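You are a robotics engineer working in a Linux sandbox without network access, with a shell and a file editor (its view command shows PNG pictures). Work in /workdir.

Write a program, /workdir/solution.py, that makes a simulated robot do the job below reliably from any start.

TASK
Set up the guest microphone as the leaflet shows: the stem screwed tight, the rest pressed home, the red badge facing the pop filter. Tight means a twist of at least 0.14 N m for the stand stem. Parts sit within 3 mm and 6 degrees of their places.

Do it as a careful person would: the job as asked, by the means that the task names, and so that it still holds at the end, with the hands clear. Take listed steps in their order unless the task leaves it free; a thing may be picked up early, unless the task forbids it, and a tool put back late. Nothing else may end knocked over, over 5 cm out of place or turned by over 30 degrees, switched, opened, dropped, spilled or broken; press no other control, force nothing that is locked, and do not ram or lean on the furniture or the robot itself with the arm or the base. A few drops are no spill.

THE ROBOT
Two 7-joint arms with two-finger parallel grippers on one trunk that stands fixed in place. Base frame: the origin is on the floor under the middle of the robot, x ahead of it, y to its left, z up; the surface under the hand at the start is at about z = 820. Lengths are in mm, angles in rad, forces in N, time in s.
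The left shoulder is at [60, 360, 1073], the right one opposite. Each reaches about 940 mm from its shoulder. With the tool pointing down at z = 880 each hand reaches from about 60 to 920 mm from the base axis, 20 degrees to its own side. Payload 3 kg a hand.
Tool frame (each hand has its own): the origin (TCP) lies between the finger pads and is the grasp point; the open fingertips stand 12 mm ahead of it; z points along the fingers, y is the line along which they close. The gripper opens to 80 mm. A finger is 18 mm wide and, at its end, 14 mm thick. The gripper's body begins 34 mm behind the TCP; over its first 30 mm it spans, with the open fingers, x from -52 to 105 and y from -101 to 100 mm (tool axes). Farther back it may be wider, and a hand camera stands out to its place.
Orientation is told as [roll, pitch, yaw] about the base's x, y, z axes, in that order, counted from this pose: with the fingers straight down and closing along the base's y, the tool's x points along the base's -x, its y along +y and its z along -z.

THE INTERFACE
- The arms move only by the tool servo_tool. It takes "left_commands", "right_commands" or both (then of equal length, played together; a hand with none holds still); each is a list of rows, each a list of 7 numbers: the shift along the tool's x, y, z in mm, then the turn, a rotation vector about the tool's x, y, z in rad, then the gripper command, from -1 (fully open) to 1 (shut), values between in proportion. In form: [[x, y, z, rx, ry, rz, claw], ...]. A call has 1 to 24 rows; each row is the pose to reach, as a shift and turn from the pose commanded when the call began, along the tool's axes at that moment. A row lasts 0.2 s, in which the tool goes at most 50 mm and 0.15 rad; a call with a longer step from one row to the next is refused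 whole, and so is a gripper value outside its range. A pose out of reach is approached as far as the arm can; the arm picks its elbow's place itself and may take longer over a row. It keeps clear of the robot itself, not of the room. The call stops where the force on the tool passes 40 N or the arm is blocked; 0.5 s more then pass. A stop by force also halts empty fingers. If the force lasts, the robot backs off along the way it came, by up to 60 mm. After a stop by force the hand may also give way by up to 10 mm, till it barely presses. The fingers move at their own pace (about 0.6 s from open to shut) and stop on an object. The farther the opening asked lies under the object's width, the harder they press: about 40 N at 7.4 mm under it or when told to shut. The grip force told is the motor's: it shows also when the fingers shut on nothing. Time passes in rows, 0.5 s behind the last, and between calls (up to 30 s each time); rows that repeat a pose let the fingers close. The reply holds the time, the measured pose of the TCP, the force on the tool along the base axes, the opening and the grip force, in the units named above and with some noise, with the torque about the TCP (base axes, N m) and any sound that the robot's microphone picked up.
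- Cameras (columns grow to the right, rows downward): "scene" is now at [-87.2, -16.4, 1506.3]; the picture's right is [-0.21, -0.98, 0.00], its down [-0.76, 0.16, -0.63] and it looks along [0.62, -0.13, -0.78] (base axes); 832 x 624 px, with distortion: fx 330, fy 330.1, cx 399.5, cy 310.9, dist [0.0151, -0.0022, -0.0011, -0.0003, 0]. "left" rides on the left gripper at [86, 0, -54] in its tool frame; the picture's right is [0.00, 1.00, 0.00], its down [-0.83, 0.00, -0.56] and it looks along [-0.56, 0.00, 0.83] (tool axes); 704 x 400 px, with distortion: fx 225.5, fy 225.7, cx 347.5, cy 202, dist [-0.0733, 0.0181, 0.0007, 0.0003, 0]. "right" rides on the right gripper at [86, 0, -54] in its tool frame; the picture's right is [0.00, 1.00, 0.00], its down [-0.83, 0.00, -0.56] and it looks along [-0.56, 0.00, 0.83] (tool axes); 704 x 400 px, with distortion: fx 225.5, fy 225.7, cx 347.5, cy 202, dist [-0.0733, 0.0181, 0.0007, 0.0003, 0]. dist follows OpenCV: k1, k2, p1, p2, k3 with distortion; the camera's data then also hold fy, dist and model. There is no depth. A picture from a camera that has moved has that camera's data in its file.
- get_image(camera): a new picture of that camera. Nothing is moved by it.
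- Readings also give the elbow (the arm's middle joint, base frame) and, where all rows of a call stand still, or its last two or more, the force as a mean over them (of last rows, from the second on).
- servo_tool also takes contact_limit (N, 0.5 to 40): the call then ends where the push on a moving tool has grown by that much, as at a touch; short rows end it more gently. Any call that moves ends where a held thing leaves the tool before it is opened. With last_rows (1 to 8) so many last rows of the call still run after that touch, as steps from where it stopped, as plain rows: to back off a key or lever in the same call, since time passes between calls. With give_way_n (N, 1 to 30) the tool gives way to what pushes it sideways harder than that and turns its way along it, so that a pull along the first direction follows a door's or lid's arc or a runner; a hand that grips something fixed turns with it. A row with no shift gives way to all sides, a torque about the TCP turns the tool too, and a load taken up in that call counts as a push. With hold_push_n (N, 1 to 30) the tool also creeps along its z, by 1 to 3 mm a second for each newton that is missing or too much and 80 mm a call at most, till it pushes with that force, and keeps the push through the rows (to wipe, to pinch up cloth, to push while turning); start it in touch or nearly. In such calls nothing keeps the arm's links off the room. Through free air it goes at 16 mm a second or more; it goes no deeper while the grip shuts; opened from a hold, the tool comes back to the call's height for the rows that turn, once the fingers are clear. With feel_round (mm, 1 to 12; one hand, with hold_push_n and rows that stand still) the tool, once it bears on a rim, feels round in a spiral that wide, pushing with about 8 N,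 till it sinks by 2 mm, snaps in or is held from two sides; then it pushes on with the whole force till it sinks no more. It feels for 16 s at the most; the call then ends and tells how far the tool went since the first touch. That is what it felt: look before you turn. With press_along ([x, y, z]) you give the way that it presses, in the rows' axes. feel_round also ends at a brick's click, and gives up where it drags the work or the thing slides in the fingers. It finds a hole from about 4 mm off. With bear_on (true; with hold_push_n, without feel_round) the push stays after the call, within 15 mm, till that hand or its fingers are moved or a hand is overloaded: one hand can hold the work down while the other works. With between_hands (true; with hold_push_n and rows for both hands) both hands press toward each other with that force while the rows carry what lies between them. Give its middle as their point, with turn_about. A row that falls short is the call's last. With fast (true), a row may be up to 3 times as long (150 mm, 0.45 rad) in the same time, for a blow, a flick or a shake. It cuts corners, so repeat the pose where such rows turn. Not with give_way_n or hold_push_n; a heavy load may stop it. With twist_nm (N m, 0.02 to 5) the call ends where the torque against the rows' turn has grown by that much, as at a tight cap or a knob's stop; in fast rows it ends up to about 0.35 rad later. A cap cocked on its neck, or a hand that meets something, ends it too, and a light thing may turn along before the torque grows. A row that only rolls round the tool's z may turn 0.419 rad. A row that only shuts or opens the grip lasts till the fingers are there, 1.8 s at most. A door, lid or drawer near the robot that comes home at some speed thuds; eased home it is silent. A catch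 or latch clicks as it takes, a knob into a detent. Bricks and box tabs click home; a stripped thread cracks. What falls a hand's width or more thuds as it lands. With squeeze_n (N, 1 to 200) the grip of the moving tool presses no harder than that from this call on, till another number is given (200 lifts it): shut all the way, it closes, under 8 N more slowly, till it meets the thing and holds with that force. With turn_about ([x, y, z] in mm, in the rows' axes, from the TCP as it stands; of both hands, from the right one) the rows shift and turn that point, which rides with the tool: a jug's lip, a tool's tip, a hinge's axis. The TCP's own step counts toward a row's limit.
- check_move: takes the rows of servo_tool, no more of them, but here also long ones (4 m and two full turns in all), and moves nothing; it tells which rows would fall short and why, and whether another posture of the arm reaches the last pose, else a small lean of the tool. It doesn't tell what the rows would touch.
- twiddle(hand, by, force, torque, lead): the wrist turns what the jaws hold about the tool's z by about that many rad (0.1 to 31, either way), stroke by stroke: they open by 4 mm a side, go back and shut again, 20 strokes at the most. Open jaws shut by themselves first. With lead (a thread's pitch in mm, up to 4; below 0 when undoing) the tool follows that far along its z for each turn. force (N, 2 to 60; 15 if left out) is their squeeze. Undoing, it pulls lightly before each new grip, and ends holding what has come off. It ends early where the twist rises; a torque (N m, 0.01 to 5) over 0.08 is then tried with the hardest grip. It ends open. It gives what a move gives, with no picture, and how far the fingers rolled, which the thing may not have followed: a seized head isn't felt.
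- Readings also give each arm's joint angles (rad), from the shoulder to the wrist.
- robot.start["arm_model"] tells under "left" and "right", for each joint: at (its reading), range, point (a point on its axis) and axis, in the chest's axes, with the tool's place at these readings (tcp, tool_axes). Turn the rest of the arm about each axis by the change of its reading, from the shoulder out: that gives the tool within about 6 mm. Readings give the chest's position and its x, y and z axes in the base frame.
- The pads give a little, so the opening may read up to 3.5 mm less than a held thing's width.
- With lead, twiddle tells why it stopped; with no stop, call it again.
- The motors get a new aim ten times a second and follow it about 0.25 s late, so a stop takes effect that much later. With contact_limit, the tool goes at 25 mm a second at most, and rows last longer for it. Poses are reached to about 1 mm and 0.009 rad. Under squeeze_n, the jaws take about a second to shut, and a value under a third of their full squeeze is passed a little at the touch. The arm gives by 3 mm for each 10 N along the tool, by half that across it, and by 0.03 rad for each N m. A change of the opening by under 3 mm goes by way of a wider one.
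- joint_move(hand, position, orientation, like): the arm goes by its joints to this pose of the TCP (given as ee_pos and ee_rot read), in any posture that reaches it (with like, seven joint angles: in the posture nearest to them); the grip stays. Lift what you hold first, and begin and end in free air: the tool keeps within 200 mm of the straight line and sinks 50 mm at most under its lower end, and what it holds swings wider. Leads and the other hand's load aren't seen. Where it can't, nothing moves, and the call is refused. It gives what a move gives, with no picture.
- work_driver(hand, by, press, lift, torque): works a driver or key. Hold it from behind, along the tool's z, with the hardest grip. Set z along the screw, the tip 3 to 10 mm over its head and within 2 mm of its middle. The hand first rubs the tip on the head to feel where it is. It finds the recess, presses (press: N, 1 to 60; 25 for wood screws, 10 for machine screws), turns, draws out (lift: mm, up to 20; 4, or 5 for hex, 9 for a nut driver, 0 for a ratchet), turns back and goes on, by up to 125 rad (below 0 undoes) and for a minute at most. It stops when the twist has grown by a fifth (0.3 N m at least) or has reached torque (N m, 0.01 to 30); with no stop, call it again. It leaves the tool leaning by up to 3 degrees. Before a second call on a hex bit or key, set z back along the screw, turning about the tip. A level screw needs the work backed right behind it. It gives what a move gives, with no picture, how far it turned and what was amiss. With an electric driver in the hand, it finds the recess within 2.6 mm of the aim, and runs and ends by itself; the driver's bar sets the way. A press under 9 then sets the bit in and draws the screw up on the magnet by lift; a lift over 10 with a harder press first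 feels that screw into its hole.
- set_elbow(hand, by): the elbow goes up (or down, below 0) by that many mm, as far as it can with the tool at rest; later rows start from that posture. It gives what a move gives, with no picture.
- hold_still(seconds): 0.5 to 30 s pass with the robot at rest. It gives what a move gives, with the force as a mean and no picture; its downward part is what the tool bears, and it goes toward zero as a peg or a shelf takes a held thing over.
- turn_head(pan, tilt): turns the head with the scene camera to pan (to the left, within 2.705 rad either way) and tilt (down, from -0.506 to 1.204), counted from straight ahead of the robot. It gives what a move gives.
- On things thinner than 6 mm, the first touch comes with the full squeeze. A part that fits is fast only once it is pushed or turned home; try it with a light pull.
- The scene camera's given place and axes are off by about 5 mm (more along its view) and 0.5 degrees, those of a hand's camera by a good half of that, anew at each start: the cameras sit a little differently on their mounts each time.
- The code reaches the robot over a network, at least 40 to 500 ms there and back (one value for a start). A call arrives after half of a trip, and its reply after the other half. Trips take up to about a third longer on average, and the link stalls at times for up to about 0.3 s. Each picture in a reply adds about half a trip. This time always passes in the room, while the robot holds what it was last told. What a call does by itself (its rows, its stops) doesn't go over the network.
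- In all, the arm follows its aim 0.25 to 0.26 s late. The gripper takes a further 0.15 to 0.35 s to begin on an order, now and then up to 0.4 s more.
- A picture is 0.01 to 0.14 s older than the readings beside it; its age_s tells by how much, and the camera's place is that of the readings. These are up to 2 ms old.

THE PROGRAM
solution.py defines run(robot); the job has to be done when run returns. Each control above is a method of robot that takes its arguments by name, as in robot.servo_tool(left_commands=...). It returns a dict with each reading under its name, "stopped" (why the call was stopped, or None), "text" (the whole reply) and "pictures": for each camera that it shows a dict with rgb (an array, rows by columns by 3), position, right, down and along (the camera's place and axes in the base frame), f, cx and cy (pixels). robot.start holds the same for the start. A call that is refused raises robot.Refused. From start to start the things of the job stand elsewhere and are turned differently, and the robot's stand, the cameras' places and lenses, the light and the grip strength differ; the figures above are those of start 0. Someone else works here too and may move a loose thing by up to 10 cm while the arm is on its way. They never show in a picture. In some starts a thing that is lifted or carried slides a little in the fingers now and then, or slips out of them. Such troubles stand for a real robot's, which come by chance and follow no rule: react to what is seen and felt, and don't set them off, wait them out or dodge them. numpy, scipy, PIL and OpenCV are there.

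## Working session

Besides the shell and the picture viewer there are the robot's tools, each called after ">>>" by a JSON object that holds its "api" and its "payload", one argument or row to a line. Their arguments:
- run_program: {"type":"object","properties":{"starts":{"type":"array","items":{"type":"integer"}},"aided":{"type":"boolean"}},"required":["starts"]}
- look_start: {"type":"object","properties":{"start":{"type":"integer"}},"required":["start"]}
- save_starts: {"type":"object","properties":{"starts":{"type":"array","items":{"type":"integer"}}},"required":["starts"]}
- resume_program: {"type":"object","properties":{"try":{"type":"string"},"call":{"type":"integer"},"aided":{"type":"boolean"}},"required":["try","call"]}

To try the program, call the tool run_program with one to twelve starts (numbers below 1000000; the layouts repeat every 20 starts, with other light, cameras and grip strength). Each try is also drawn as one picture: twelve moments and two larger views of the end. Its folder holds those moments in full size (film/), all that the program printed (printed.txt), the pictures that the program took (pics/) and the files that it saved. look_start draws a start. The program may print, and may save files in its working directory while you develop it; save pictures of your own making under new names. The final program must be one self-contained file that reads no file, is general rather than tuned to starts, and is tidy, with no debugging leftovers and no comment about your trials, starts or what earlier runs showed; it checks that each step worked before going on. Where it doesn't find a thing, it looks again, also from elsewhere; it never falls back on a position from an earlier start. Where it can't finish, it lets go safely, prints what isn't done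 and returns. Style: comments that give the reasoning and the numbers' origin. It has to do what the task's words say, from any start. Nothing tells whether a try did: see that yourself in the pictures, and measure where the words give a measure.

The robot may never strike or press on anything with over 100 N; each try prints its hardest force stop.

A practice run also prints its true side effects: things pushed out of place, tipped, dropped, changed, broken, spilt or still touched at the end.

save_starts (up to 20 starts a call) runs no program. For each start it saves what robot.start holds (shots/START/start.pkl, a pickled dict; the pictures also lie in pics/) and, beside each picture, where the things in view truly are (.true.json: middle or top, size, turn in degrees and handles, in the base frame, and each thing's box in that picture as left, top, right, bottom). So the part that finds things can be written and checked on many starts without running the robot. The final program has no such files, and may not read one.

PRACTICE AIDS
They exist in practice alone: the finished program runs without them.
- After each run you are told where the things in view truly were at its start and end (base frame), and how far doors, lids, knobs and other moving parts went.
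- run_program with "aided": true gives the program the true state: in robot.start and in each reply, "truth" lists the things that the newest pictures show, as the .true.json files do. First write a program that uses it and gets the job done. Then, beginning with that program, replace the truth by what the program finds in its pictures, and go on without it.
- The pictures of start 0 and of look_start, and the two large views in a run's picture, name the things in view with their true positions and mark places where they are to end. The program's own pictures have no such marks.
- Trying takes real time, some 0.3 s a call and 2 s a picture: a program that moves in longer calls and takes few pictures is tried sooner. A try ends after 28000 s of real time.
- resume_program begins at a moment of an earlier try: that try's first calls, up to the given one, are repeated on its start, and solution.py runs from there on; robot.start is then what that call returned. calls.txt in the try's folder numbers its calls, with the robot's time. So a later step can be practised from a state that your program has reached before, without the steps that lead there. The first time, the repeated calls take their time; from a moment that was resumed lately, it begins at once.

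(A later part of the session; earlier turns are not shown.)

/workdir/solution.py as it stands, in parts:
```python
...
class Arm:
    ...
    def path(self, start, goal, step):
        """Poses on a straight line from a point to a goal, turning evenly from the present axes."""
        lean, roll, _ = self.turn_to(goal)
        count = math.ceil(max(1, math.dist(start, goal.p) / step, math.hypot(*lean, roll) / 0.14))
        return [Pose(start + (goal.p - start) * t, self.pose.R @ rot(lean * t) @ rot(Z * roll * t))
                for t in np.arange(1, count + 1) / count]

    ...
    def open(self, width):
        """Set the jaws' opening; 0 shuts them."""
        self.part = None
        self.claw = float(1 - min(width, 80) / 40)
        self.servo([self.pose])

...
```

>>> {"api": "run_program", "payload": {
  "starts": [250,251,252,253,254,255,256,257,258,259],
  "aided": false
}}

```text
start 250: the program ran to its end; ended at 571 s after 305 calls; force stops 0; side effects: none; picture: runs/055_start250/film.png
truly, at the start (base frame, mm): guest microphone middle [394.0, -239.0, 884.0], turned 91.0 degrees; stand stem middle [442.0, 48.0, 855.0], turned -177.0 degrees; shock mount middle [521.0, 59.0, 845.0], turned -100.0 degrees; foam hood middle [506.0, -197.0, 851.0], turned 141.0 degrees; pop filter middle [475.0, 169.0, 827.0], turned -80.0 degrees; water jug middle [630.0, 330.0, 925.0], turned -90.0 degrees; tumbler middle [700.0, 200.0, 1368.0], turned -90.0 degrees; tumbler middle [700.0, 100.0, 1368.0], turned -90.0 degrees; succulent middle [710.0, -130.0, 1374.0], turned -90.0 degrees; teaspoon middle [420.0, 320.0, 827.0], turned -5.0 degrees; mug middle [430.0, 420.0, 867.0], turned 180.0 degrees; leaflet middle [701.0, -44.0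, 953.0], turned -90.0 degrees; microphone foot middle [470.0, -65.0, 845.0], turned -90.0 degrees; mug middle [730.0, 370.0, 1369.0], turned 140.0 degrees; kettle base plug middle [808.0, 480.0, 980.0], turned -90.0 degrees; spray bottle trigger middle [222.0, -545.0, 1045.0], turned to -0.0 degrees (shut 0.0, open 20.0)
truly, at the end (base frame, mm): guest microphone middle [468.0, -65.0, 988.0], turned -90.0 degrees; stand stem middle [469.0, -65.0, 882.0], turned -97.0 degrees; shock mount middle [469.0, -65.0, 929.0], turned -120.0 degrees; foam hood middle [468.0, -65.0, 1034.0], turned 155.0 degrees; pop filter middle [413.0, -65.0, 954.0], turned -91.0 degrees; spray bottle trigger middle [222.0, -545.0, 1045.0], turned to -0.0 degrees (shut 0.0, open 20.0); mug middle [430.0, 420.0, 867.0], turned 180.0 degrees; teaspoon middle [420.0, 320.0, 827.0], turned -5.0 degrees; mug middle [315.0, -560.0, 867.0], turned 110.0 degrees; spray bottle middle [185.0, -545.0, 955.0], turned -180.0 degrees; water jug middle [630.0, 330.0, 925.0], turned -90.0 degrees; script sheet middle [455.0, -620.0, 820.0], its own corners [[369.0, -715.0, 820.0], [516.0, -733.0, 821.0], [541.0, -525.0, 820.0], [394.0, -507.0, 820.0]], 100% lying open; kettle switch middle [563.0, 613.0, 858.0], turned to 0.0 degrees (shut 0.0, open 14.0); mug middle [730.0, 370.0, 1369.0], turned 140.0 degrees; tumbler middle [700.0, 200.0, 1368.0], turned -90.0 degrees; mug middle [685.0, 555.0, 1369.0], turned -110.0 degrees
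truly, parts that move: spray bottle trigger turns from 0 (shut) to 20 (open) degrees: -0 at the start, -0 to -0 on the way, -0 at the end; kettle switch turns from 0 (shut) to 14 (open) degrees: 0 at the start, 0 to 0 on the way, 0 at the end; kettle lid turns from 0 (shut) to 82 (open) degrees: -0 at the start, -0 to -0 on the way, -0 at the end; cards drawer slides from 0 (shut) to 300 (open) mm: 0 at the start, 0 to 0 on the way, 0 at the end; on air switch turns from 0 (shut) to 24 (open) degrees: -0 at the start, -0 to -0 on the way, -0 at the end; cleaning drawer slides from 0 (shut) to 300 (open) mm: 0 at the start, 0 to 0 on the way, 0 at the end; stationery drawer slides from 0 (shut) to 300 (open) mm: 0 at the start, 0 to 0 on the way, 0 at the end
The microphone is set up.

start 251: the program ran to its end; ended at 644 s after 335 calls; force stops 0; side effects: none; picture: runs/055_start251/film.png
truly, at the start (base frame, mm): guest microphone middle [491.0, 76.0, 884.0], turned -47.0 degrees; stand stem middle [414.0, 48.0, 855.0], turned 156.0 degrees; shock mount middle [601.0, 61.0, 845.0], turned -90.0 degrees; foam hood middle [503.0, -249.0, 851.0], turned 41.0 degrees; pop filter middle [495.0, 192.0, 827.0], turned -89.0 degrees; water jug middle [680.0, 330.0, 925.0], turned -90.0 degrees; mug middle [480.0, 420.0, 867.0], turned 180.0 degrees; teaspoon middle [470.0, 320.0, 827.0], turned -5.0 degrees; succulent middle [760.0, -130.0, 1374.0], turned -90.0 degrees; leaflet middle [749.0, -65.0, 953.0], turned -90.0 degrees; microphone foot middle [520.0, -65.0, 845.0], turned -90.0 degrees; tumbler middle [750.0, 200.0, 1368.0], turned -90.0 degrees; kettle base plug middle [858.0, 480.0, 980.0], turned -90.0 degrees; mug middle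 [780.0, 370.0, 1369.0], turned 140.0 degrees; tumbler middle [750.0, 100.0, 1368.0], turned -90.0 degrees; kettle switch middle [613.0, 613.0, 858.0], turned to 0.0 degrees (shut 0.0, open 14.0)
truly, at the end (base frame, mm): guest microphone middle [520.0, -65.0, 988.0], turned -90.0 degrees; stand stem middle [520.0, -65.0, 882.0], turned -176.0 degrees; shock mount middle [520.0, -65.0, 929.0], turned -106.0 degrees; foam hood middle [520.0, -65.0, 1034.0], turned 34.0 degrees; pop filter middle [464.0, -65.0, 954.0], turned -92.0 degrees; spray bottle trigger middle [272.0, -545.0, 1045.0], turned to -0.0 degrees (shut 0.0, open 20.0); mug middle [480.0, 420.0, 867.0], turned 180.0 degrees; spray bottle middle [235.0, -545.0, 955.0], turned -180.0 degrees; mug middle [365.0, -560.0, 867.0], turned 110.0 degrees; teaspoon middle [470.0, 320.0, 827.0], turned -5.0 degrees; water jug middle [680.0, 330.0, 925.0], turned -90.0 degrees; tumbler middle [230.0, -635.0, 866.0], turned -90.0 degrees; script sheet middle [505.0, -620.0, 820.0], its own corners [[419.0, -715.0, 820.0], [566.0, -733.0, 821.0], [591.0, -525.0, 820.0], [444.0, -507.0, 820.0]], 100% lying open; coaster middle [355.0, -675.0, 823.0], turned -73.0 degrees; kettle switch middle [613.0, 613.0, 858.0], turned to 0.0 degrees (shut 0.0, open 14.0)
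truly, parts that move: kettle switch turns from 0 (shut) to 14 (open) degrees: 0 at the start, 0 to 0 on the way, 0 at the end; spray bottle trigger turns from 0 (shut) to 20 (open) degrees: -0 at the start, -0 to -0 on the way, -0 at the end; kettle lid turns from 0 (shut) to 82 (open) degrees: -0 at the start, -0 to -0 on the way, -0 at the end; cards drawer slides from 0 (shut) to 300 (open) mm: 0 at the start, 0 to 0 on the way, 0 at the end; on air switch turns from 0 (shut) to 24 (open) degrees: -0 at the start, -0 to -0 on the way, -0 at the end; cleaning drawer slides from 0 (shut) to 300 (open) mm: 0 at the start, 0 to 0 on the way, 0 at the end; stationery drawer slides from 0 (shut) to 300 (open) mm: 0 at the start, 0 to 0 on the way, 0 at the end
Trying again: the foam hood is not where it was.
The microphone is set up.

start 252: the program ran to its end; ended at 566 s after 298 calls; force stops 0; side effects: none; picture: runs/055_start252/film.png
truly, at the start (base frame, mm): guest microphone middle [458.0, 19.0, 884.0], turned -66.0 degrees; stand stem middle [412.0, -81.0, 855.0], turned 173.0 degrees; shock mount middle [538.0, 6.0, 845.0], turned -82.0 degrees; foam hood middle [432.0, -309.0, 851.0], turned 171.0 degrees; pop filter middle [523.0, 120.0, 827.0], turned -92.0 degrees; water jug middle [680.0, 280.0, 925.0], turned -90.0 degrees; microphone foot middle [520.0, -115.0, 845.0], turned -90.0 degrees; leaflet middle [722.0, -157.0, 953.0], turned -89.0 degrees; teaspoon middle [470.0, 270.0, 827.0], turned -5.0 degrees; tumbler middle [750.0, 150.0, 1368.0], turned -90.0 degrees; tumbler middle [750.0, 50.0, 1368.0], turned -90.0 degrees; mug middle [480.0, 370.0, 867.0], turned 180.0 degrees; spray bottle trigger middle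 [272.0, -595.0, 1045.0], turned to -0.0 degrees (shut 0.0, open 20.0); mug middle [780.0, 320.0, 1369.0], turned 140.0 degrees; succulent middle [760.0, -180.0, 1374.0], turned -90.0 degrees; cards drawer middle [513.0, -86.0, 691.0], slid to 0.0 (shut 0.0, open 300.0)
truly, at the end (base frame, mm): guest microphone middle [519.0, -115.0, 988.0], turned -90.0 degrees; stand stem middle [519.0, -115.0, 882.0], turned -157.0 degrees; shock mount middle [519.0, -115.0, 929.0], turned -123.0 degrees; foam hood middle [519.0, -115.0, 1034.0], turned 178.0 degrees; pop filter middle [463.0, -115.0, 954.0], turned -91.0 degrees; spray bottle trigger middle [272.0, -595.0, 1045.0], turned to -0.0 degrees (shut 0.0, open 20.0); mug middle [480.0, 370.0, 867.0], turned 180.0 degrees; spray bottle middle [235.0, -595.0, 955.0], turned 180.0 degrees; teaspoon middle [470.0, 270.0, 827.0], turned -5.0 degrees; mug middle [365.0, -610.0, 867.0], turned 110.0 degrees; water jug middle [680.0, 280.0, 925.0], turned -90.0 degrees; kettle switch middle [614.0, 562.0, 858.0], turned to 0.0 degrees (shut 0.0, open 14.0); microphone foot middle [519.0, -115.0, 845.0], turned -90.0 degrees; mug middle [735.0, 505.0, 1369.0], turned -110.0 degrees; tumbler middle [230.0, -685.0, 866.0], turned -90.0 degrees; script sheet middle [505.0, -670.0, 820.0], its own corners [[419.0, -765.0, 820.0], [565.0, -783.0, 821.0], [591.0, -575.0, 820.0], [444.0, -557.0, 820.0]], 100% lying open
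truly, parts that move: spray bottle trigger turns from 0 (shut) to 20 (open) degrees: -0 at the start, -0 to -0 on the way, -0 at the end; cards drawer slides from 0 (shut) to 300 (open) mm: 0 at the start, 0 to 0 on the way, 0 at the end; kettle switch turns from 0 (shut) to 14 (open) degrees: 0 at the start, 0 to 0 on the way, 0 at the end; kettle lid turns from 0 (shut) to 82 (open) degrees: -0 at the start, -0 to -0 on the way, -0 at the end; on air switch turns from 0 (shut) to 24 (open) degrees: -0 at the start, -0 to -0 on the way, -0 at the end; cleaning drawer slides from 0 (shut) to 300 (open) mm: 0 at the start, 0 to 0 on the way, 0 at the end; stationery drawer slides from 0 (shut) to 300 (open) mm: 0 at the start, 0 to 0 on the way, 0 at the end
The microphone is set up.

start 253: the program ran to its end; ended at 627 s after 325 calls; force stops 0; side effects: none; picture: runs/055_start253/film.png
truly, at the start (base frame, mm): guest microphone middle [675.0, -293.0, 884.0], turned -105.0 degrees; stand stem middle [617.0, -180.0, 855.0], turned 144.0 degrees; shock mount middle [652.0, 77.0, 845.0], turned 94.0 degrees; foam hood middle [696.0, -211.0, 851.0], turned -99.0 degrees; pop filter middle [616.0, 178.0, 827.0], turned -90.0 degrees; spray bottle trigger middle [372.0, -545.0, 1045.0], turned to -0.0 degrees (shut 0.0, open 20.0); tumbler middle [850.0, 100.0, 1368.0], turned -90.0 degrees; microphone foot middle [620.0, -65.0, 845.0], turned -90.0 degrees; tumbler middle [850.0, 200.0, 1368.0], turned -90.0 degrees; teaspoon middle [570.0, 320.0, 827.0], turned -5.0 degrees; water jug middle [780.0, 330.0, 925.0], turned -90.0 degrees; leaflet middle [849.0, -73.0, 953.0], turned -88.0 degrees; spray bottle middle [335.0, -545.0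, 955.0], turned -180.0 degrees; mug middle [580.0, 420.0, 867.0], turned 180.0 degrees; mug middle [465.0, -560.0, 867.0], turned 110.0 degrees; succulent middle [860.0, -130.0, 1374.0], turned -90.0 degrees
truly, at the end (base frame, mm): guest microphone middle [621.0, -66.0, 988.0], turned -90.0 degrees; stand stem middle [620.0, -65.0, 882.0], turned -131.0 degrees; shock mount middle [620.0, -65.0, 929.0], turned 74.0 degrees; foam hood middle [621.0, -66.0, 1034.0], turned -109.0 degrees; pop filter middle [564.0, -65.0, 954.0], turned -90.0 degrees; spray bottle trigger middle [372.0, -545.0, 1045.0], turned to -0.0 degrees (shut 0.0, open 20.0); spray bottle middle [335.0, -545.0, 955.0], turned -180.0 degrees; mug middle [465.0, -560.0, 867.0], turned 110.0 degrees; mug middle [580.0, 420.0, 867.0], turned 180.0 degrees; teaspoon middle [570.0, 320.0, 827.0], turned -5.0 degrees; tumbler middle [330.0, -635.0, 866.0], turned -90.0 degrees; coaster middle [455.0, -675.0, 823.0], turned -73.0 degrees
truly, parts that move: spray bottle trigger turns from 0 (shut) to 20 (open) degrees: -0 at the start, -0 to -0 on the way, -0 at the end; cards drawer slides from 0 (shut) to 300 (open) mm: 0 at the start, 0 to 0 on the way, 0 at the end; on air switch turns from 0 (shut) to 24 (open) degrees: -0 at the start, -0 to -0 on the way, -0 at the end; cleaning drawer slides from 0 (shut) to 300 (open) mm: 0 at the start, 0 to 0 on the way, 0 at the end; stationery drawer slides from 0 (shut) to 300 (open) mm: 0 at the start, 0 to 0 on the way, 0 at the end
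Trying again: the pop filter is not firmly in the fingers.
The microphone is set up.

start 254: the program ran to its end; ended at 619 s after 298 calls; force stops 0; side effects: none; picture: runs/055_start254/film.png
truly, at the start (base frame, mm): guest microphone middle [506.0, -198.0, 884.0], turned -76.0 degrees; stand stem middle [517.0, 261.0, 855.0], turned 80.0 degrees; shock mount middle [542.0, 68.0, 845.0], turned 135.0 degrees; foam hood middle [599.0, -265.0, 851.0], turned -115.0 degrees; pop filter middle [544.0, 183.0, 827.0], turned -88.0 degrees; teaspoon middle [520.0, 320.0, 827.0], turned -5.0 degrees; water jug middle [730.0, 330.0, 925.0], turned -90.0 degrees; mug middle [530.0, 420.0, 867.0], turned 180.0 degrees; spray bottle trigger middle [322.0, -545.0, 1045.0], turned to -0.0 degrees (shut 0.0, open 20.0); microphone foot middle [570.0, -65.0, 845.0], turned -90.0 degrees; tumbler middle [800.0, 200.0, 1368.0], turned -90.0 degrees; tumbler middle [800.0, 100.0, 1368.0], turned -90.0 degrees; succulent middle [810.0, -130.0, 1374.0], turned -90.0 degrees; leaflet middle [799.0, -65.0, 953.0], turned -90.0 degrees; mug middle [415.0, -560.0, 867.0], turned 110.0 degrees; spray bottle middle [285.0, -545.0, 955.0], turned -180.0 degrees
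truly, at the end (base frame, mm): guest microphone middle [568.0, -65.0, 988.0], turned -89.0 degrees; stand stem middle [569.0, -66.0, 882.0], turned 84.0 degrees; shock mount middle [569.0, -66.0, 929.0], turned 161.0 degrees; foam hood middle [568.0, -65.0, 1034.0], turned -105.0 degrees; pop filter middle [513.0, -66.0, 954.0], turned -90.0 degrees; spray bottle trigger middle [322.0, -545.0, 1045.0], turned to -0.0 degrees (shut 0.0, open 20.0); spray bottle middle [285.0, -545.0, 955.0], turned -180.0 degrees; mug middle [530.0, 420.0, 867.0], turned 180.0 degrees; mug middle [415.0, -560.0, 867.0], turned 110.0 degrees; teaspoon middle [520.0, 320.0, 827.0], turned -5.0 degrees; tumbler middle [280.0, -635.0, 866.0], turned -90.0 degrees; water jug middle [730.0, 330.0, 925.0], turned -90.0 degrees; coaster middle [405.0, -675.0, 823.0], turned -73.0 degrees; script sheet middle [555.0, -620.0, 820.0], its own corners [[469.0, -715.0, 820.0], [616.0, -733.0, 821.0], [641.0, -525.0, 820.0], [494.0, -507.0, 820.0]], 100% lying open
truly, parts that move: spray bottle trigger turns from 0 (shut) to 20 (open) degrees: -0 at the start, -0 to -0 on the way, -0 at the end; cards drawer slides from 0 (shut) to 300 (open) mm: 0 at the start, 0 to 0 on the way, 0 at the end; on air switch turns from 0 (shut) to 24 (open) degrees: -0 at the start, -0 to -0 on the way, -0 at the end; stationery drawer slides from 0 (shut) to 300 (open) mm: 0 at the start, 0 to 0 on the way, 0 at the end; kettle switch turns from 0 (shut) to 14 (open) degrees: 0 at the start, 0 to 0 on the way, 0 at the end; spares drawer slides from 0 (shut) to 300 (open) mm: 0 at the start, 0 to 0 on the way, 0 at the end; cleaning drawer slides from 0 (shut) to 300 (open) mm: 0 at the start, 0 to 0 on the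 way, 0 at the end
The microphone is set up.

start 255: the program ran to its end; ended at 539 s after 290 calls; force stops 0; side effects: none; picture: runs/055_start255/film.png
truly, at the start (base frame, mm): guest microphone middle [381.0, -197.0, 884.0], turned 99.0 degrees; stand stem middle [316.0, 70.0, 855.0], turned -66.0 degrees; shock mount middle [405.0, 60.0, 845.0], turned -80.0 degrees; foam hood middle [483.0, -279.0, 851.0], turned -123.0 degrees; pop filter middle [426.0, 169.0, 827.0], turned -94.0 degrees; microphone foot middle [420.0, -65.0, 845.0], turned -90.0 degrees; leaflet middle [649.0, -65.0, 953.0], turned -90.0 degrees; water jug middle [580.0, 330.0, 925.0], turned -90.0 degrees; teaspoon middle [370.0, 320.0, 827.0], turned -5.0 degrees; tumbler middle [650.0, 100.0, 1368.0], turned -90.0 degrees; tumbler middle [650.0, 200.0, 1368.0], turned -90.0 degrees; succulent middle [660.0, -130.0, 1374.0], turned -90.0 degrees; mug middle [380.0, 420.0, 867.0], turned 180.0 degrees; cards drawer middle [413.0, -36.0, 691.0], slid to 0.0 (shut 0.0, open 300.0); mug middle [680.0, 370.0, 1369.0], turned 140.0 degrees
truly, at the end (base frame, mm): guest microphone middle [420.0, -65.0, 988.0], turned -91.0 degrees; stand stem middle [420.0, -66.0, 882.0], turned 130.0 degrees; shock mount middle [420.0, -66.0, 929.0], turned -46.0 degrees; foam hood middle [420.0, -65.0, 1034.0], turned -113.0 degrees; pop filter middle [364.0, -65.0, 954.0], turned -91.0 degrees; mug middle [380.0, 420.0, 867.0], turned 180.0 degrees; spray bottle trigger middle [172.0, -545.0, 1045.0], turned to -0.0 degrees (shut 0.0, open 20.0); water jug middle [580.0, 330.0, 925.0], turned -90.0 degrees; teaspoon middle [370.0, 320.0, 827.0], turned -5.0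 degrees; mug middle [265.0, -560.0, 867.0], turned 110.0 degrees; spray bottle middle [135.0, -545.0, 955.0], turned 180.0 degrees; on air switch middle [758.0, -415.0, 1120.0], turned to -0.0 degrees (shut 0.0, open 24.0); kettle lid middle [611.0, 664.0, 1035.0], turned to -0.0 degrees (shut 0.0, open 82.0); mug middle [680.0, 370.0, 1369.0], turned 140.0 degrees; kettle switch middle [514.0, 612.0, 858.0], turned to 0.0 degrees (shut 0.0, open 14.0); tumbler middle [650.0, 200.0, 1368.0], turned -90.0 degrees
truly, parts that move: cards drawer slides from 0 (shut) to 300 (open) mm: 0 at the start, 0 to 0 on the way, 0 at the end; kettle lid turns from 0 (shut) to 82 (open) degrees: -0 at the start, -0 to -0 on the way, -0 at the end; kettle switch turns from 0 (shut) to 14 (open) degrees: 0 at the start, 0 to 0 on the way, 0 at the end; spray bottle trigger turns from 0 (shut) to 20 (open) degrees: -0 at the start, -0 to -0 on the way, -0 at the end; on air switch turns from 0 (shut) to 24 (open) degrees: -0 at the start, -0 to -0 on the way, -0 at the end; cleaning drawer slides from 0 (shut) to 300 (open) mm: 0 at the start, 0 to 0 on the way, 0 at the end
The microphone is set up.

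start 256: the program ran to its end; ended at 587 s after 300 calls; force stops 0; side effects: none; picture: runs/055_start256/film.png
truly, at the start (base frame, mm): guest microphone middle [474.0, -197.0, 884.0], turned -165.0 degrees; stand stem middle [366.0, -127.0, 855.0], turned 56.0 degrees; shock mount middle [480.0, 75.0, 845.0], turned -85.0 degrees; foam hood middle [530.0, -286.0, 851.0], turned 25.0 degrees; pop filter middle [481.0, 168.0, 827.0], turned -88.0 degrees; microphone foot middle [470.0, -65.0, 845.0], turned -90.0 degrees; teaspoon middle [420.0, 320.0, 827.0], turned -5.0 degrees; water jug middle [630.0, 330.0, 925.0], turned -90.0 degrees; leaflet middle [699.0, -65.0, 953.0], turned -90.0 degrees; mug middle [430.0, 420.0, 867.0], turned 180.0 degrees; tumbler middle [700.0, 200.0, 1368.0], turned -90.0 degrees; spray bottle trigger middle [222.0, -545.0, 1045.0], turned to -0.0 degrees (shut 0.0, open 20.0); mug middle [315.0, -560.0, 867.0], turned 110.0 degrees; cards drawer middle [463.0, -36.0, 691.0], slid to 0.0 (shut 0.0, open 300.0); spray bottle middle [185.0, -545.0, 955.0], turned 180.0 degrees; script sheet middle [455.0, -620.0, 820.0], its own corners [[369.0, -715.0, 820.0], [515.0, -733.0, 821.0], [541.0, -525.0, 820.0], [394.0, -507.0, 820.0]], 100% lying open
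truly, at the end (base frame, mm): guest microphone middle [470.0, -66.0, 988.0], turned -92.0 degrees; stand stem middle [470.0, -65.0, 882.0], turned 116.0 degrees; shock mount middle [470.0, -65.0, 929.0], turned -95.0 degrees; foam hood middle [470.0, -66.0, 1034.0], turned 14.0 degrees; pop filter middle [414.0, -65.0, 954.0], turned -91.0 degrees; spray bottle trigger middle [222.0, -545.0, 1045.0], turned to -0.0 degrees (shut 0.0, open 20.0); mug middle [430.0, 420.0, 867.0], turned 180.0 degrees; teaspoon middle [420.0, 320.0, 827.0], turned -5.0 degrees; water jug middle [630.0, 330.0, 925.0], turned -90.0 degrees; spray bottle middle [185.0, -545.0, 955.0], turned 180.0 degrees; mug middle [315.0, -560.0, 867.0], turned 110.0 degrees; kettle switch middle [564.0, 612.0, 858.0], turned to 0.0 degrees (shut 0.0, open 14.0); script sheet middle [455.0, -620.0, 820.0], its own corners [[369.0, -715.0, 820.0], [515.0, -733.0, 821.0], [541.0, -525.0, 820.0], [394.0, -507.0, 820.0]], 100% lying open; tumbler middle [700.0, 200.0, 1368.0], turned -90.0 degrees; on air switch middle [808.0, -415.0, 1120.0], turned to -0.0 degrees (shut 0.0, open 24.0); coaster middle [305.0, -675.0, 823.0], turned -73.0 degrees
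truly, parts that move: spray bottle trigger turns from 0 (shut) to 20 (open) degrees: -0 at the start, -0 to -0 on the way, -0 at the end; cards drawer slides from 0 (shut) to 300 (open) mm: 0 at the start, 0 to 0 on the way, 0 at the end; kettle switch turns from 0 (shut) to 14 (open) degrees: 0 at the start, 0 to 0 on the way, 0 at the end; kettle lid turns from 0 (shut) to 82 (open) degrees: -0 at the start, -0 to -0 on the way, -0 at the end; on air switch turns from 0 (shut) to 24 (open) degrees: -0 at the start, -0 to -0 on the way, -0 at the end; cleaning drawer slides from 0 (shut) to 300 (open) mm: 0 at the start, 0 to 0 on the way, 0 at the end; stationery drawer slides from 0 (shut) to 300 (open) mm: 0 at the start, 0 to 0 on the way, 0 at the end
The microphone is set up.

start 257: the program ran to its end; ended at 544 s after 274 calls; force stops 0; side effects: none; picture: runs/055_start257/film.png
truly, at the start (base frame, mm): guest microphone middle [530.0, -186.0, 884.0], turned -75.0 degrees; stand stem middle [687.0, -173.0, 855.0], turned 126.0 degrees; shock mount middle [636.0, 56.0, 845.0], turned -82.0 degrees; foam hood middle [665.0, -246.0, 851.0], turned 22.0 degrees; pop filter middle [622.0, 174.0, 827.0], turned -93.0 degrees; spray bottle trigger middle [372.0, -545.0, 1045.0], turned to -0.0 degrees (shut 0.0, open 20.0); teaspoon middle [570.0, 320.0, 827.0], turned -5.0 degrees; spray bottle middle [335.0, -545.0, 955.0], turned 180.0 degrees; mug middle [580.0, 420.0, 867.0], turned 180.0 degrees; mug middle [465.0, -560.0, 867.0], turned 110.0 degrees; microphone foot middle [620.0, -65.0, 845.0], turned -90.0 degrees; water jug middle [780.0, 330.0, 925.0], turned -90.0 degrees; tumbler middle [850.0, 200.0, 1368.0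], turned -90.0 degrees; tumbler middle [850.0, 100.0, 1368.0], turned -90.0 degrees; tumbler middle [330.0, -635.0, 866.0], turned -90.0 degrees; script sheet middle [605.0, -620.0, 820.0], its own corners [[519.0, -715.0, 820.0], [665.0, -733.0, 821.0], [691.0, -525.0, 820.0], [544.0, -507.0, 820.0]], 100% lying open
truly, at the end (base frame, mm): guest microphone middle [620.0, -65.0, 988.0], turned -90.0 degrees; stand stem middle [619.0, -65.0, 882.0], turned 153.0 degrees; shock mount middle [619.0, -65.0, 929.0], turned -127.0 degrees; foam hood middle [620.0, -65.0, 1034.0], turned 11.0 degrees; pop filter middle [563.0, -65.0, 954.0], turned -90.0 degrees; spray bottle trigger middle [372.0, -545.0, 1045.0], turned to -0.0 degrees (shut 0.0, open 20.0); spray bottle middle [335.0, -545.0, 955.0], turned 180.0 degrees; mug middle [465.0, -560.0, 867.0], turned 110.0 degrees; mug middle [580.0, 420.0, 867.0], turned 180.0 degrees; teaspoon middle [570.0, 320.0, 827.0], turned -5.0 degrees; tumbler middle [330.0, -635.0, 866.0], turned -90.0 degrees; coaster middle [455.0, -675.0, 823.0], turned -73.0 degrees
truly, parts that move: spray bottle trigger turns from 0 (shut) to 20 (open) degrees: -0 at the start, -0 to -0 on the way, -0 at the end; cards drawer slides from 0 (shut) to 300 (open) mm: 0 at the start, 0 to 0 on the way, 0 at the end; on air switch turns from 0 (shut) to 24 (open) degrees: -0 at the start, -0 to -0 on the way, -0 at the end; cleaning drawer slides from 0 (shut) to 300 (open) mm: 0 at the start, 0 to 0 on the way, 0 at the end; stationery drawer slides from 0 (shut) to 300 (open) mm: 0 at the start, 0 to 0 on the way, 0 at the end
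The microphone is set up.

start 258: the program ran to its end; ended at 574 s after 299 calls; force stops 0; side effects: none; picture: runs/055_start258/film.png
truly, at the start (base frame, mm): guest microphone middle [624.0, -352.0, 884.0], turned 119.0 degrees; stand stem middle [465.0, 20.0, 855.0], turned -86.0 degrees; shock mount middle [631.0, 9.0, 845.0], turned -180.0 degrees; foam hood middle [532.0, -241.0, 851.0], turned 104.0 degrees; pop filter middle [553.0, 108.0, 827.0], turned -83.0 degrees; microphone foot middle [570.0, -115.0, 845.0], turned -90.0 degrees; spray bottle trigger middle [322.0, -595.0, 1045.0], turned to -0.0 degrees (shut 0.0, open 20.0); tumbler middle [800.0, 50.0, 1368.0], turned -90.0 degrees; teaspoon middle [520.0, 270.0, 827.0], turned -5.0 degrees; spray bottle middle [285.0, -595.0, 955.0], turned -180.0 degrees; leaflet middle [797.0, -159.0, 953.0], turned -88.0 degrees; water jug middle [730.0, 280.0, 925.0], turned -90.0 degrees; mug middle [530.0, 370.0, 867.0], turned 180.0 degrees; mug middle [415.0, -610.0, 867.0], turned 110.0 degrees
truly, at the end (base frame, mm): guest microphone middle [568.0, -115.0, 988.0], turned -89.0 degrees; stand stem middle [568.0, -115.0, 882.0], turned -51.0 degrees; shock mount middle [568.0, -115.0, 929.0], turned -155.0 degrees; foam hood middle [568.0, -115.0, 1034.0], turned 89.0 degrees; pop filter middle [512.0, -115.0, 954.0], turned -90.0 degrees; spray bottle trigger middle [322.0, -595.0, 1045.0], turned to -0.0 degrees (shut 0.0, open 20.0); mug middle [530.0, 370.0, 867.0], turned 180.0 degrees; spray bottle middle [285.0, -595.0, 955.0], turned -180.0 degrees; mug middle [415.0, -610.0, 867.0], turned 110.0 degrees; teaspoon middle [520.0, 270.0, 827.0], turned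 -5.0 degrees; water jug middle [730.0, 280.0, 925.0], turned -90.0 degrees; tumbler middle [280.0, -685.0, 866.0], turned -90.0 degrees; kettle switch middle [663.0, 563.0, 858.0], turned to 0.0 degrees (shut 0.0, open 14.0); microphone foot middle [568.0, -115.0, 845.0], turned -90.0 degrees
truly, parts that move: spray bottle trigger turns from 0 (shut) to 20 (open) degrees: -0 at the start, -0 to -0 on the way, -0 at the end; kettle switch turns from 0 (shut) to 14 (open) degrees: 0 at the start, 0 to 0 on the way, 0 at the end; cards drawer slides from 0 (shut) to 300 (open) mm: 0 at the start, 0 to 0 on the way, 0 at the end; on air switch turns from 0 (shut) to 24 (open) degrees: -0 at the start, -0 to -0 on the way, -0 at the end; cleaning drawer slides from 0 (shut) to 300 (open) mm: 0 at the start, 0 to 0 on the way, 0 at the end; stationery drawer slides from 0 (shut) to 300 (open) mm: 0 at the start, 0 to 0 on the way, 0 at the end
The microphone is set up.

start 259: the program ran to its end; ended at 505 s after 282 calls; force stops 0; side effects: none; picture: runs/055_start259/film.png
truly, at the start (base frame, mm): guest microphone middle [451.0, -101.0, 884.0], turned 45.0 degrees; stand stem middle [642.0, -267.0, 855.0], turned -116.0 degrees; shock mount middle [502.0, 5.0, 845.0], turned -97.0 degrees; foam hood middle [572.0, -307.0, 851.0], turned -15.0 degrees; pop filter middle [570.0, 124.0, 827.0], turned -95.0 degrees; teaspoon middle [520.0, 270.0, 827.0], turned -5.0 degrees; water jug middle [730.0, 280.0, 925.0], turned -90.0 degrees; microphone foot middle [570.0, -115.0, 845.0], turned -90.0 degrees; mug middle [530.0, 370.0, 867.0], turned 180.0 degrees; spray bottle trigger middle [322.0, -595.0, 1045.0], turned to -0.0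 degrees (shut 0.0, open 20.0); spray bottle middle [285.0, -595.0, 955.0], turned 180.0 degrees; tumbler middle [800.0, 150.0, 1368.0], turned -90.0 degrees; leaflet middle [802.0, -124.0, 953.0], turned -90.0 degrees; tumbler middle [800.0, 50.0, 1368.0], turned -90.0 degrees; mug middle [415.0, -610.0, 867.0], turned 110.0 degrees; cards drawer middle [563.0, -86.0, 691.0], slid to 0.0 (shut 0.0, open 300.0)
truly, at the end (base frame, mm): guest microphone middle [571.0, -116.0, 988.0], turned -90.0 degrees; stand stem middle [570.0, -115.0, 882.0], turned 116.0 degrees; shock mount middle [570.0, -115.0, 929.0], turned -113.0 degrees; foam hood middle [571.0, -116.0, 1034.0], turned -5.0 degrees; pop filter middle [514.0, -115.0, 954.0], turned -91.0 degrees; spray bottle trigger middle [322.0, -595.0, 1045.0], turned to -0.0 degrees (shut 0.0, open 20.0); mug middle [530.0, 370.0, 867.0], turned 180.0 degrees; spray bottle middle [285.0, -595.0, 955.0], turned 180.0 degrees; mug middle [415.0, -610.0, 867.0], turned 110.0 degrees; teaspoon middle [520.0, 270.0, 827.0], turned -5.0 degrees; water jug middle [730.0, 280.0, 925.0], turned -90.0 degrees; tumbler middle [280.0, -685.0, 866.0], turned -90.0 degrees; kettle switch middle [664.0, 562.0, 858.0], turned to 0.0 degrees (shut 0.0, open 14.0); microphone foot middle [570.0, -115.0, 845.0], turned -90.0 degrees
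truly, parts that move: spray bottle trigger turns from 0 (shut) to 20 (open) degrees: -0 at the start, -0 to -0 on the way, -0 at the end; cards drawer slides from 0 (shut) to 300 (open) mm: 0 at the start, 0 to 0 on the way, 0 at the end; kettle switch turns from 0 (shut) to 14 (open) degrees: 0 at the start, 0 to 0 on the way, 0 at the end; on air switch turns from 0 (shut) to 24 (open) degrees: -0 at the start, -0 to -0 on the way, -0 at the end; cleaning drawer slides from 0 (shut) to 300 (open) mm: 0 at the start, 0 to 0 on the way, 0 at the end; stationery drawer slides from 0 (shut) to 300 (open) mm: 0 at the start, 0 to 0 on the way, 0 at the end
The microphone is set up.
```

```bash
cd /workdir && md5sum solution.py runs/055_start259/solution.py runs/054_start240/solution.py && cat > dev/m55.py <<'E'
from PIL import Image, ImageDraw
import glob,os
def sheet(files,out,cols,w,h):
    S=Image.new('RGB',(cols*w,(len(files)+cols-1)//cols*h))
    for k,f in enumerate(files):
        im=Image.open(f).convert('RGB').resize((w,h))
        ImageDraw.Draw(im).text((4,4),f.split('/')[1][-3:]+' '+os.path.basename(f)[:-4],fill='yellow')
        S.paste(im,(k%cols*w,k//cols*h))
    S.save(out)
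runs=sorted(glob.glob('runs/05[45]_start*'))
sheet([sorted(glob.glob(r+'/pics/*_right.png'))[-1] for r in runs],'dev/m55a.png',4,440,250)
# second left picture of every survey in the tries with retries
F=[]
for s in (242,245,246,247,249,253):
    r=[x for x in runs if x.endswith(str(s))][0]; P=sorted(glob.glob(r+'/pics/*.png'))[4:]
    side=['left' in os.path.basename(p) for p in P]
    got=[P[k+1] for k in range(len(P)-5) if side[k:k+6]==[True]*3+[False]*3]
    print(s,[os.path.basename(g)[:3] for g in got]); F+=got
sheet(F,'dev/m55b.png',7,282,160)
E
python dev/m55.py
```

```text
f3704ca150ce959c96692e499ea18742  solution.py
f3704ca150ce959c96692e499ea18742  runs/055_start259/solution.py
f3704ca150ce959c96692e499ea18742  runs/054_start240/solution.py
242 ['011', '119', '142', '193', '243', '292', '328']
245 ['011', '048', '150', '201', '238', '293', '347', '386']
246 ['011', '104', '154', '205', '252', '291']
247 ['011', '049', '086', '200', '251', '304', '358', '399']
249 ['011', '118', '171', '209', '261', '315']
253 ['011', '113', '163', '216', '269', '301']
```

View /workdir/dev/m55a.png

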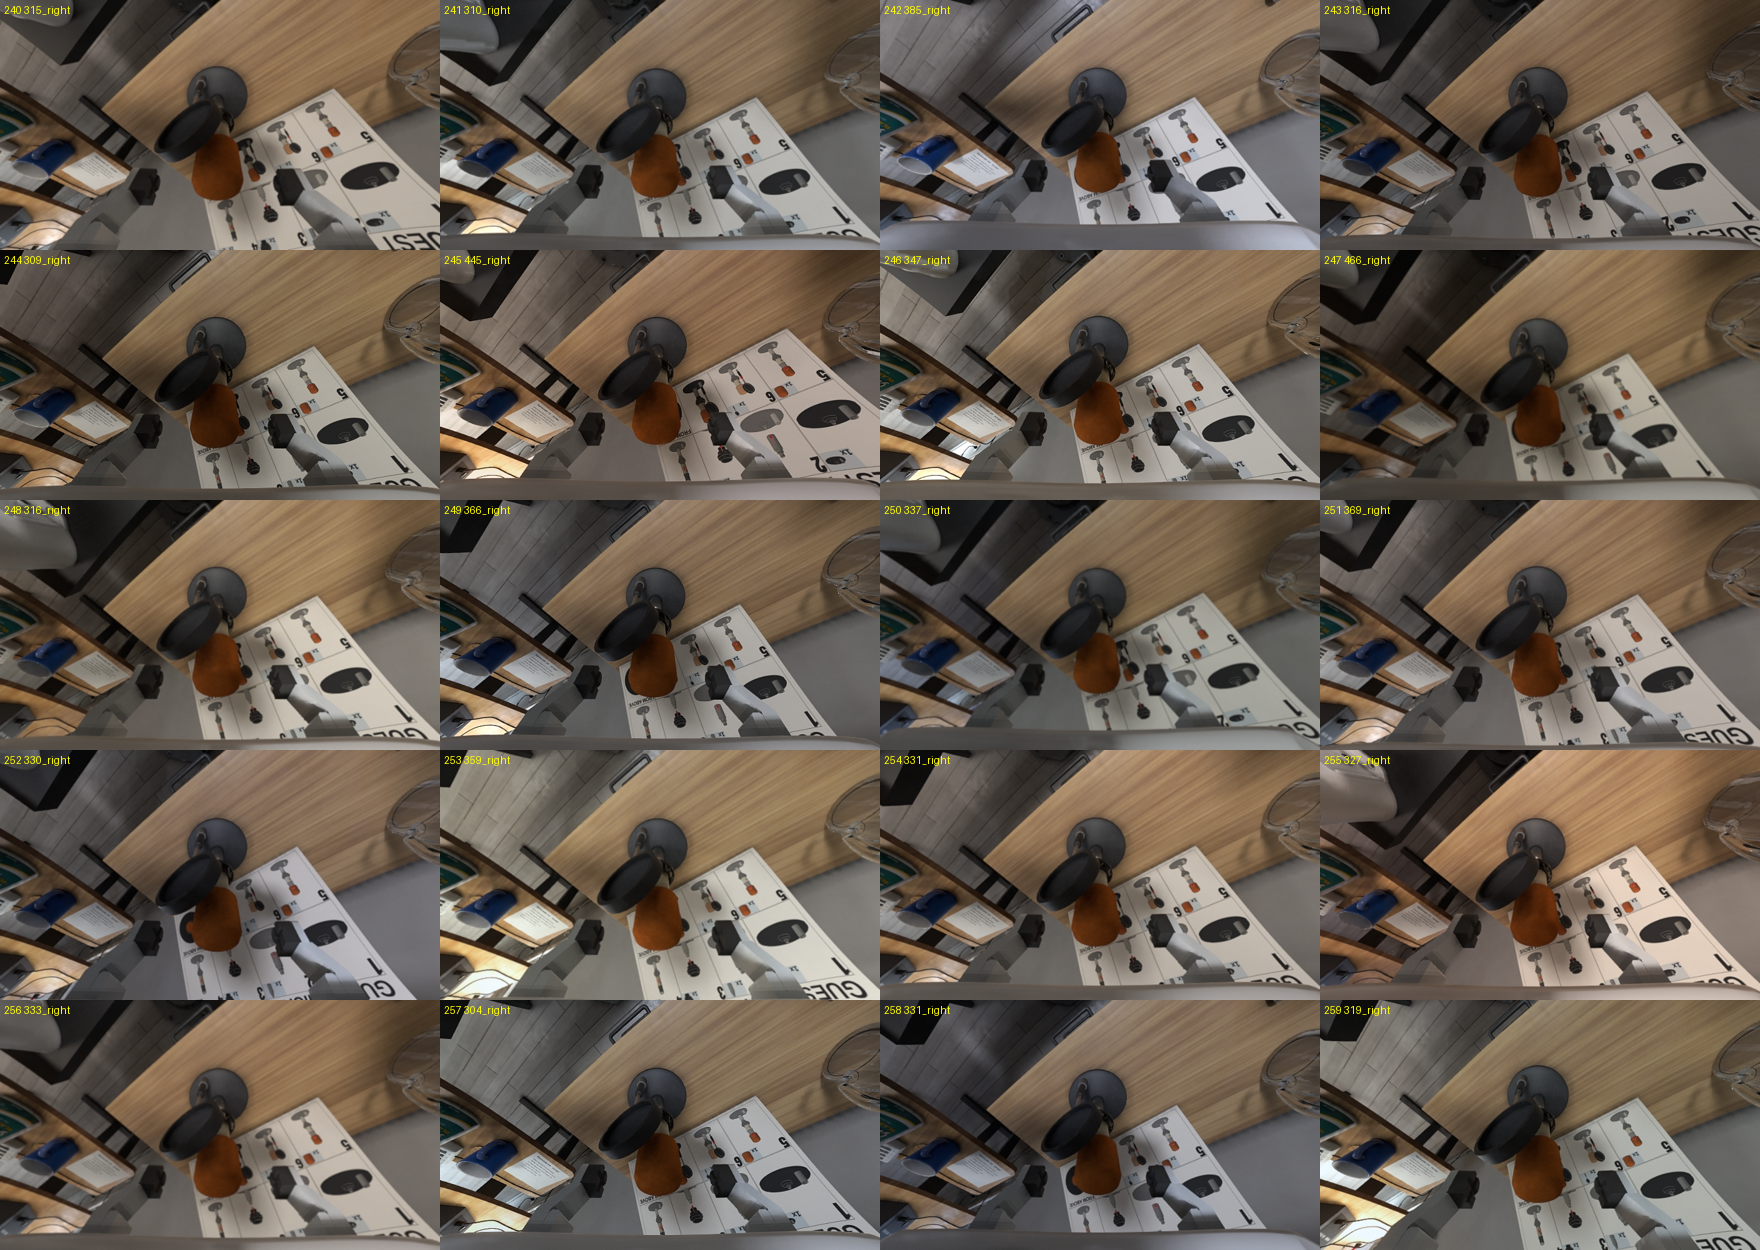

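View /workdir/dev/m55b.png

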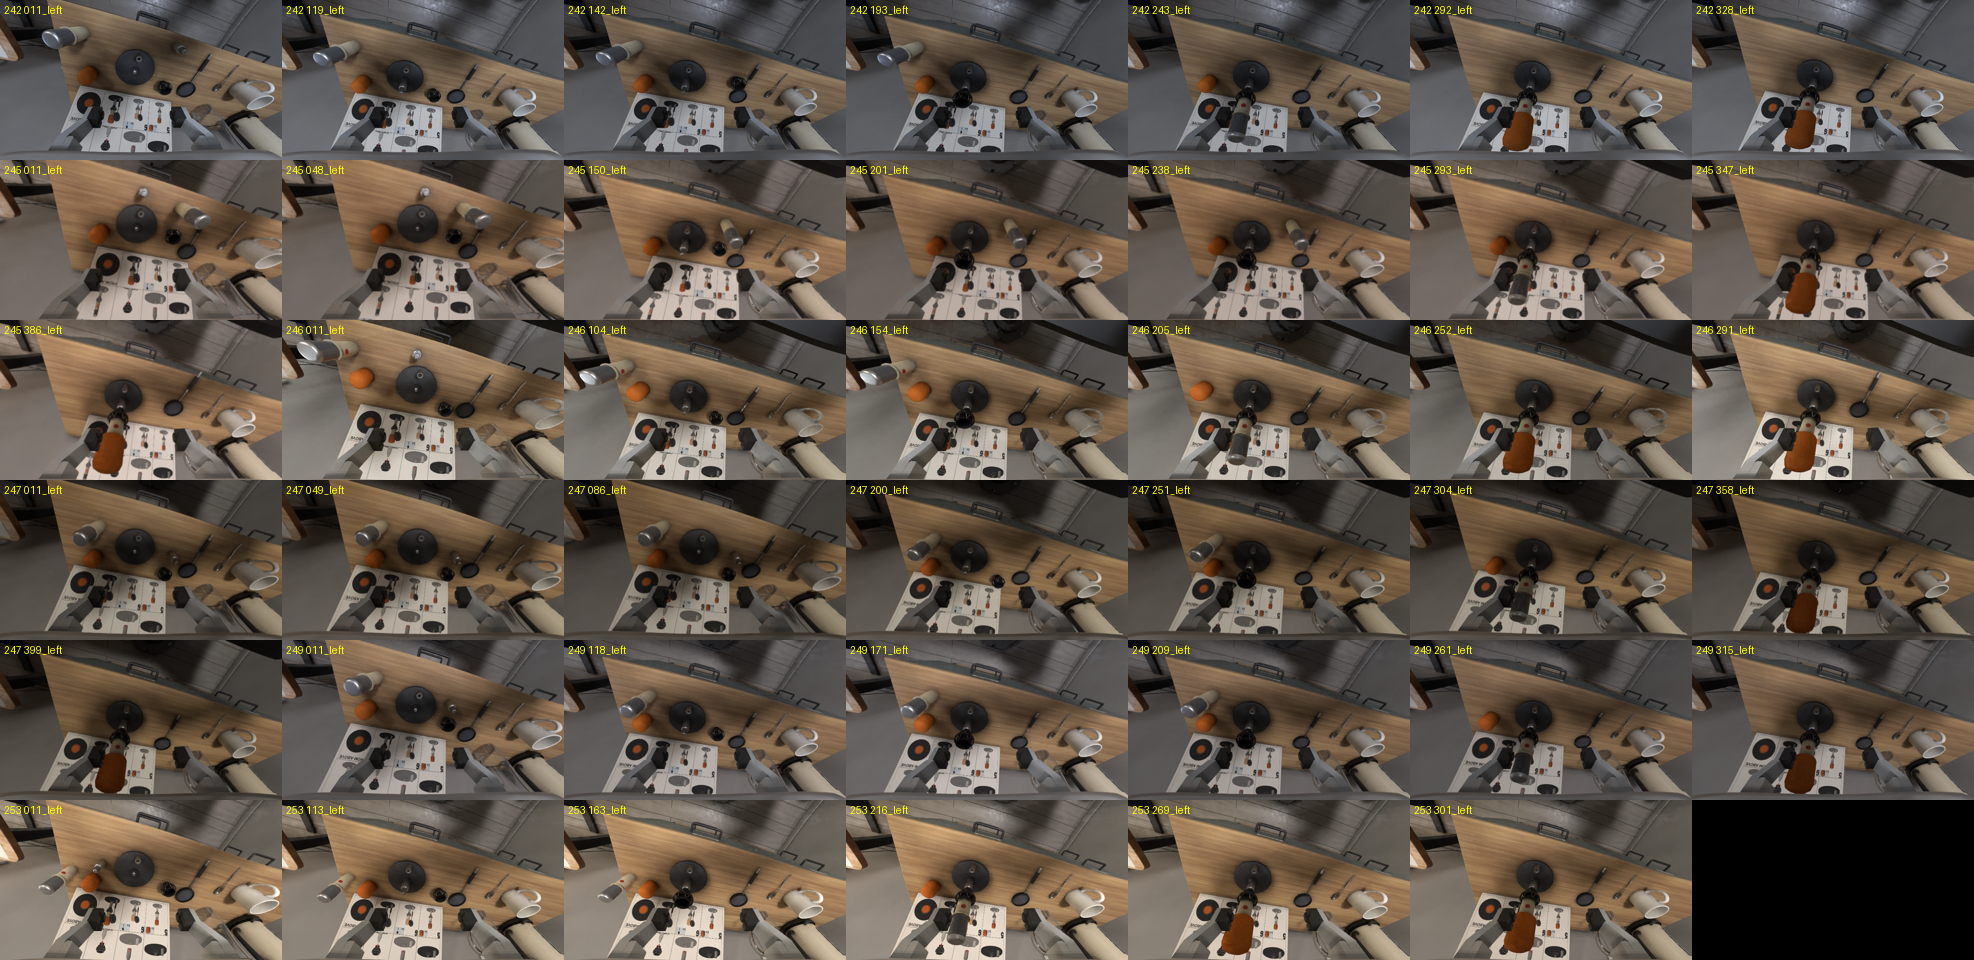

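```bash
cd /workdir && md5sum solution.py dev/solution_054.py && python3 -m py_compile solution.py && echo compiled && wc -l solution.py && grep -nE "open\(|pickle|truth|imwrite|np\.load|np\.save|\.true" solution.py; ls -d */ | head -30
```

```text
f3704ca150ce959c96692e499ea18742  solution.py
f3704ca150ce959c96692e499ea18742  dev/solution_054.py
compiled
1465 solution.py
705:    def open(self, width):
713:        self.open(0)
1045:            arm.open(80)
1180:        arm.open(opening(part))
1347:        arm.open(stem.width + 14)
1365:        arm.open(opening(part))
1431:                arm.open(max(arm.width + 14, opening(part or self.stem)))
__pycache__/
dev/
pics/
runs/
shots/
src/
start0/
view/
```

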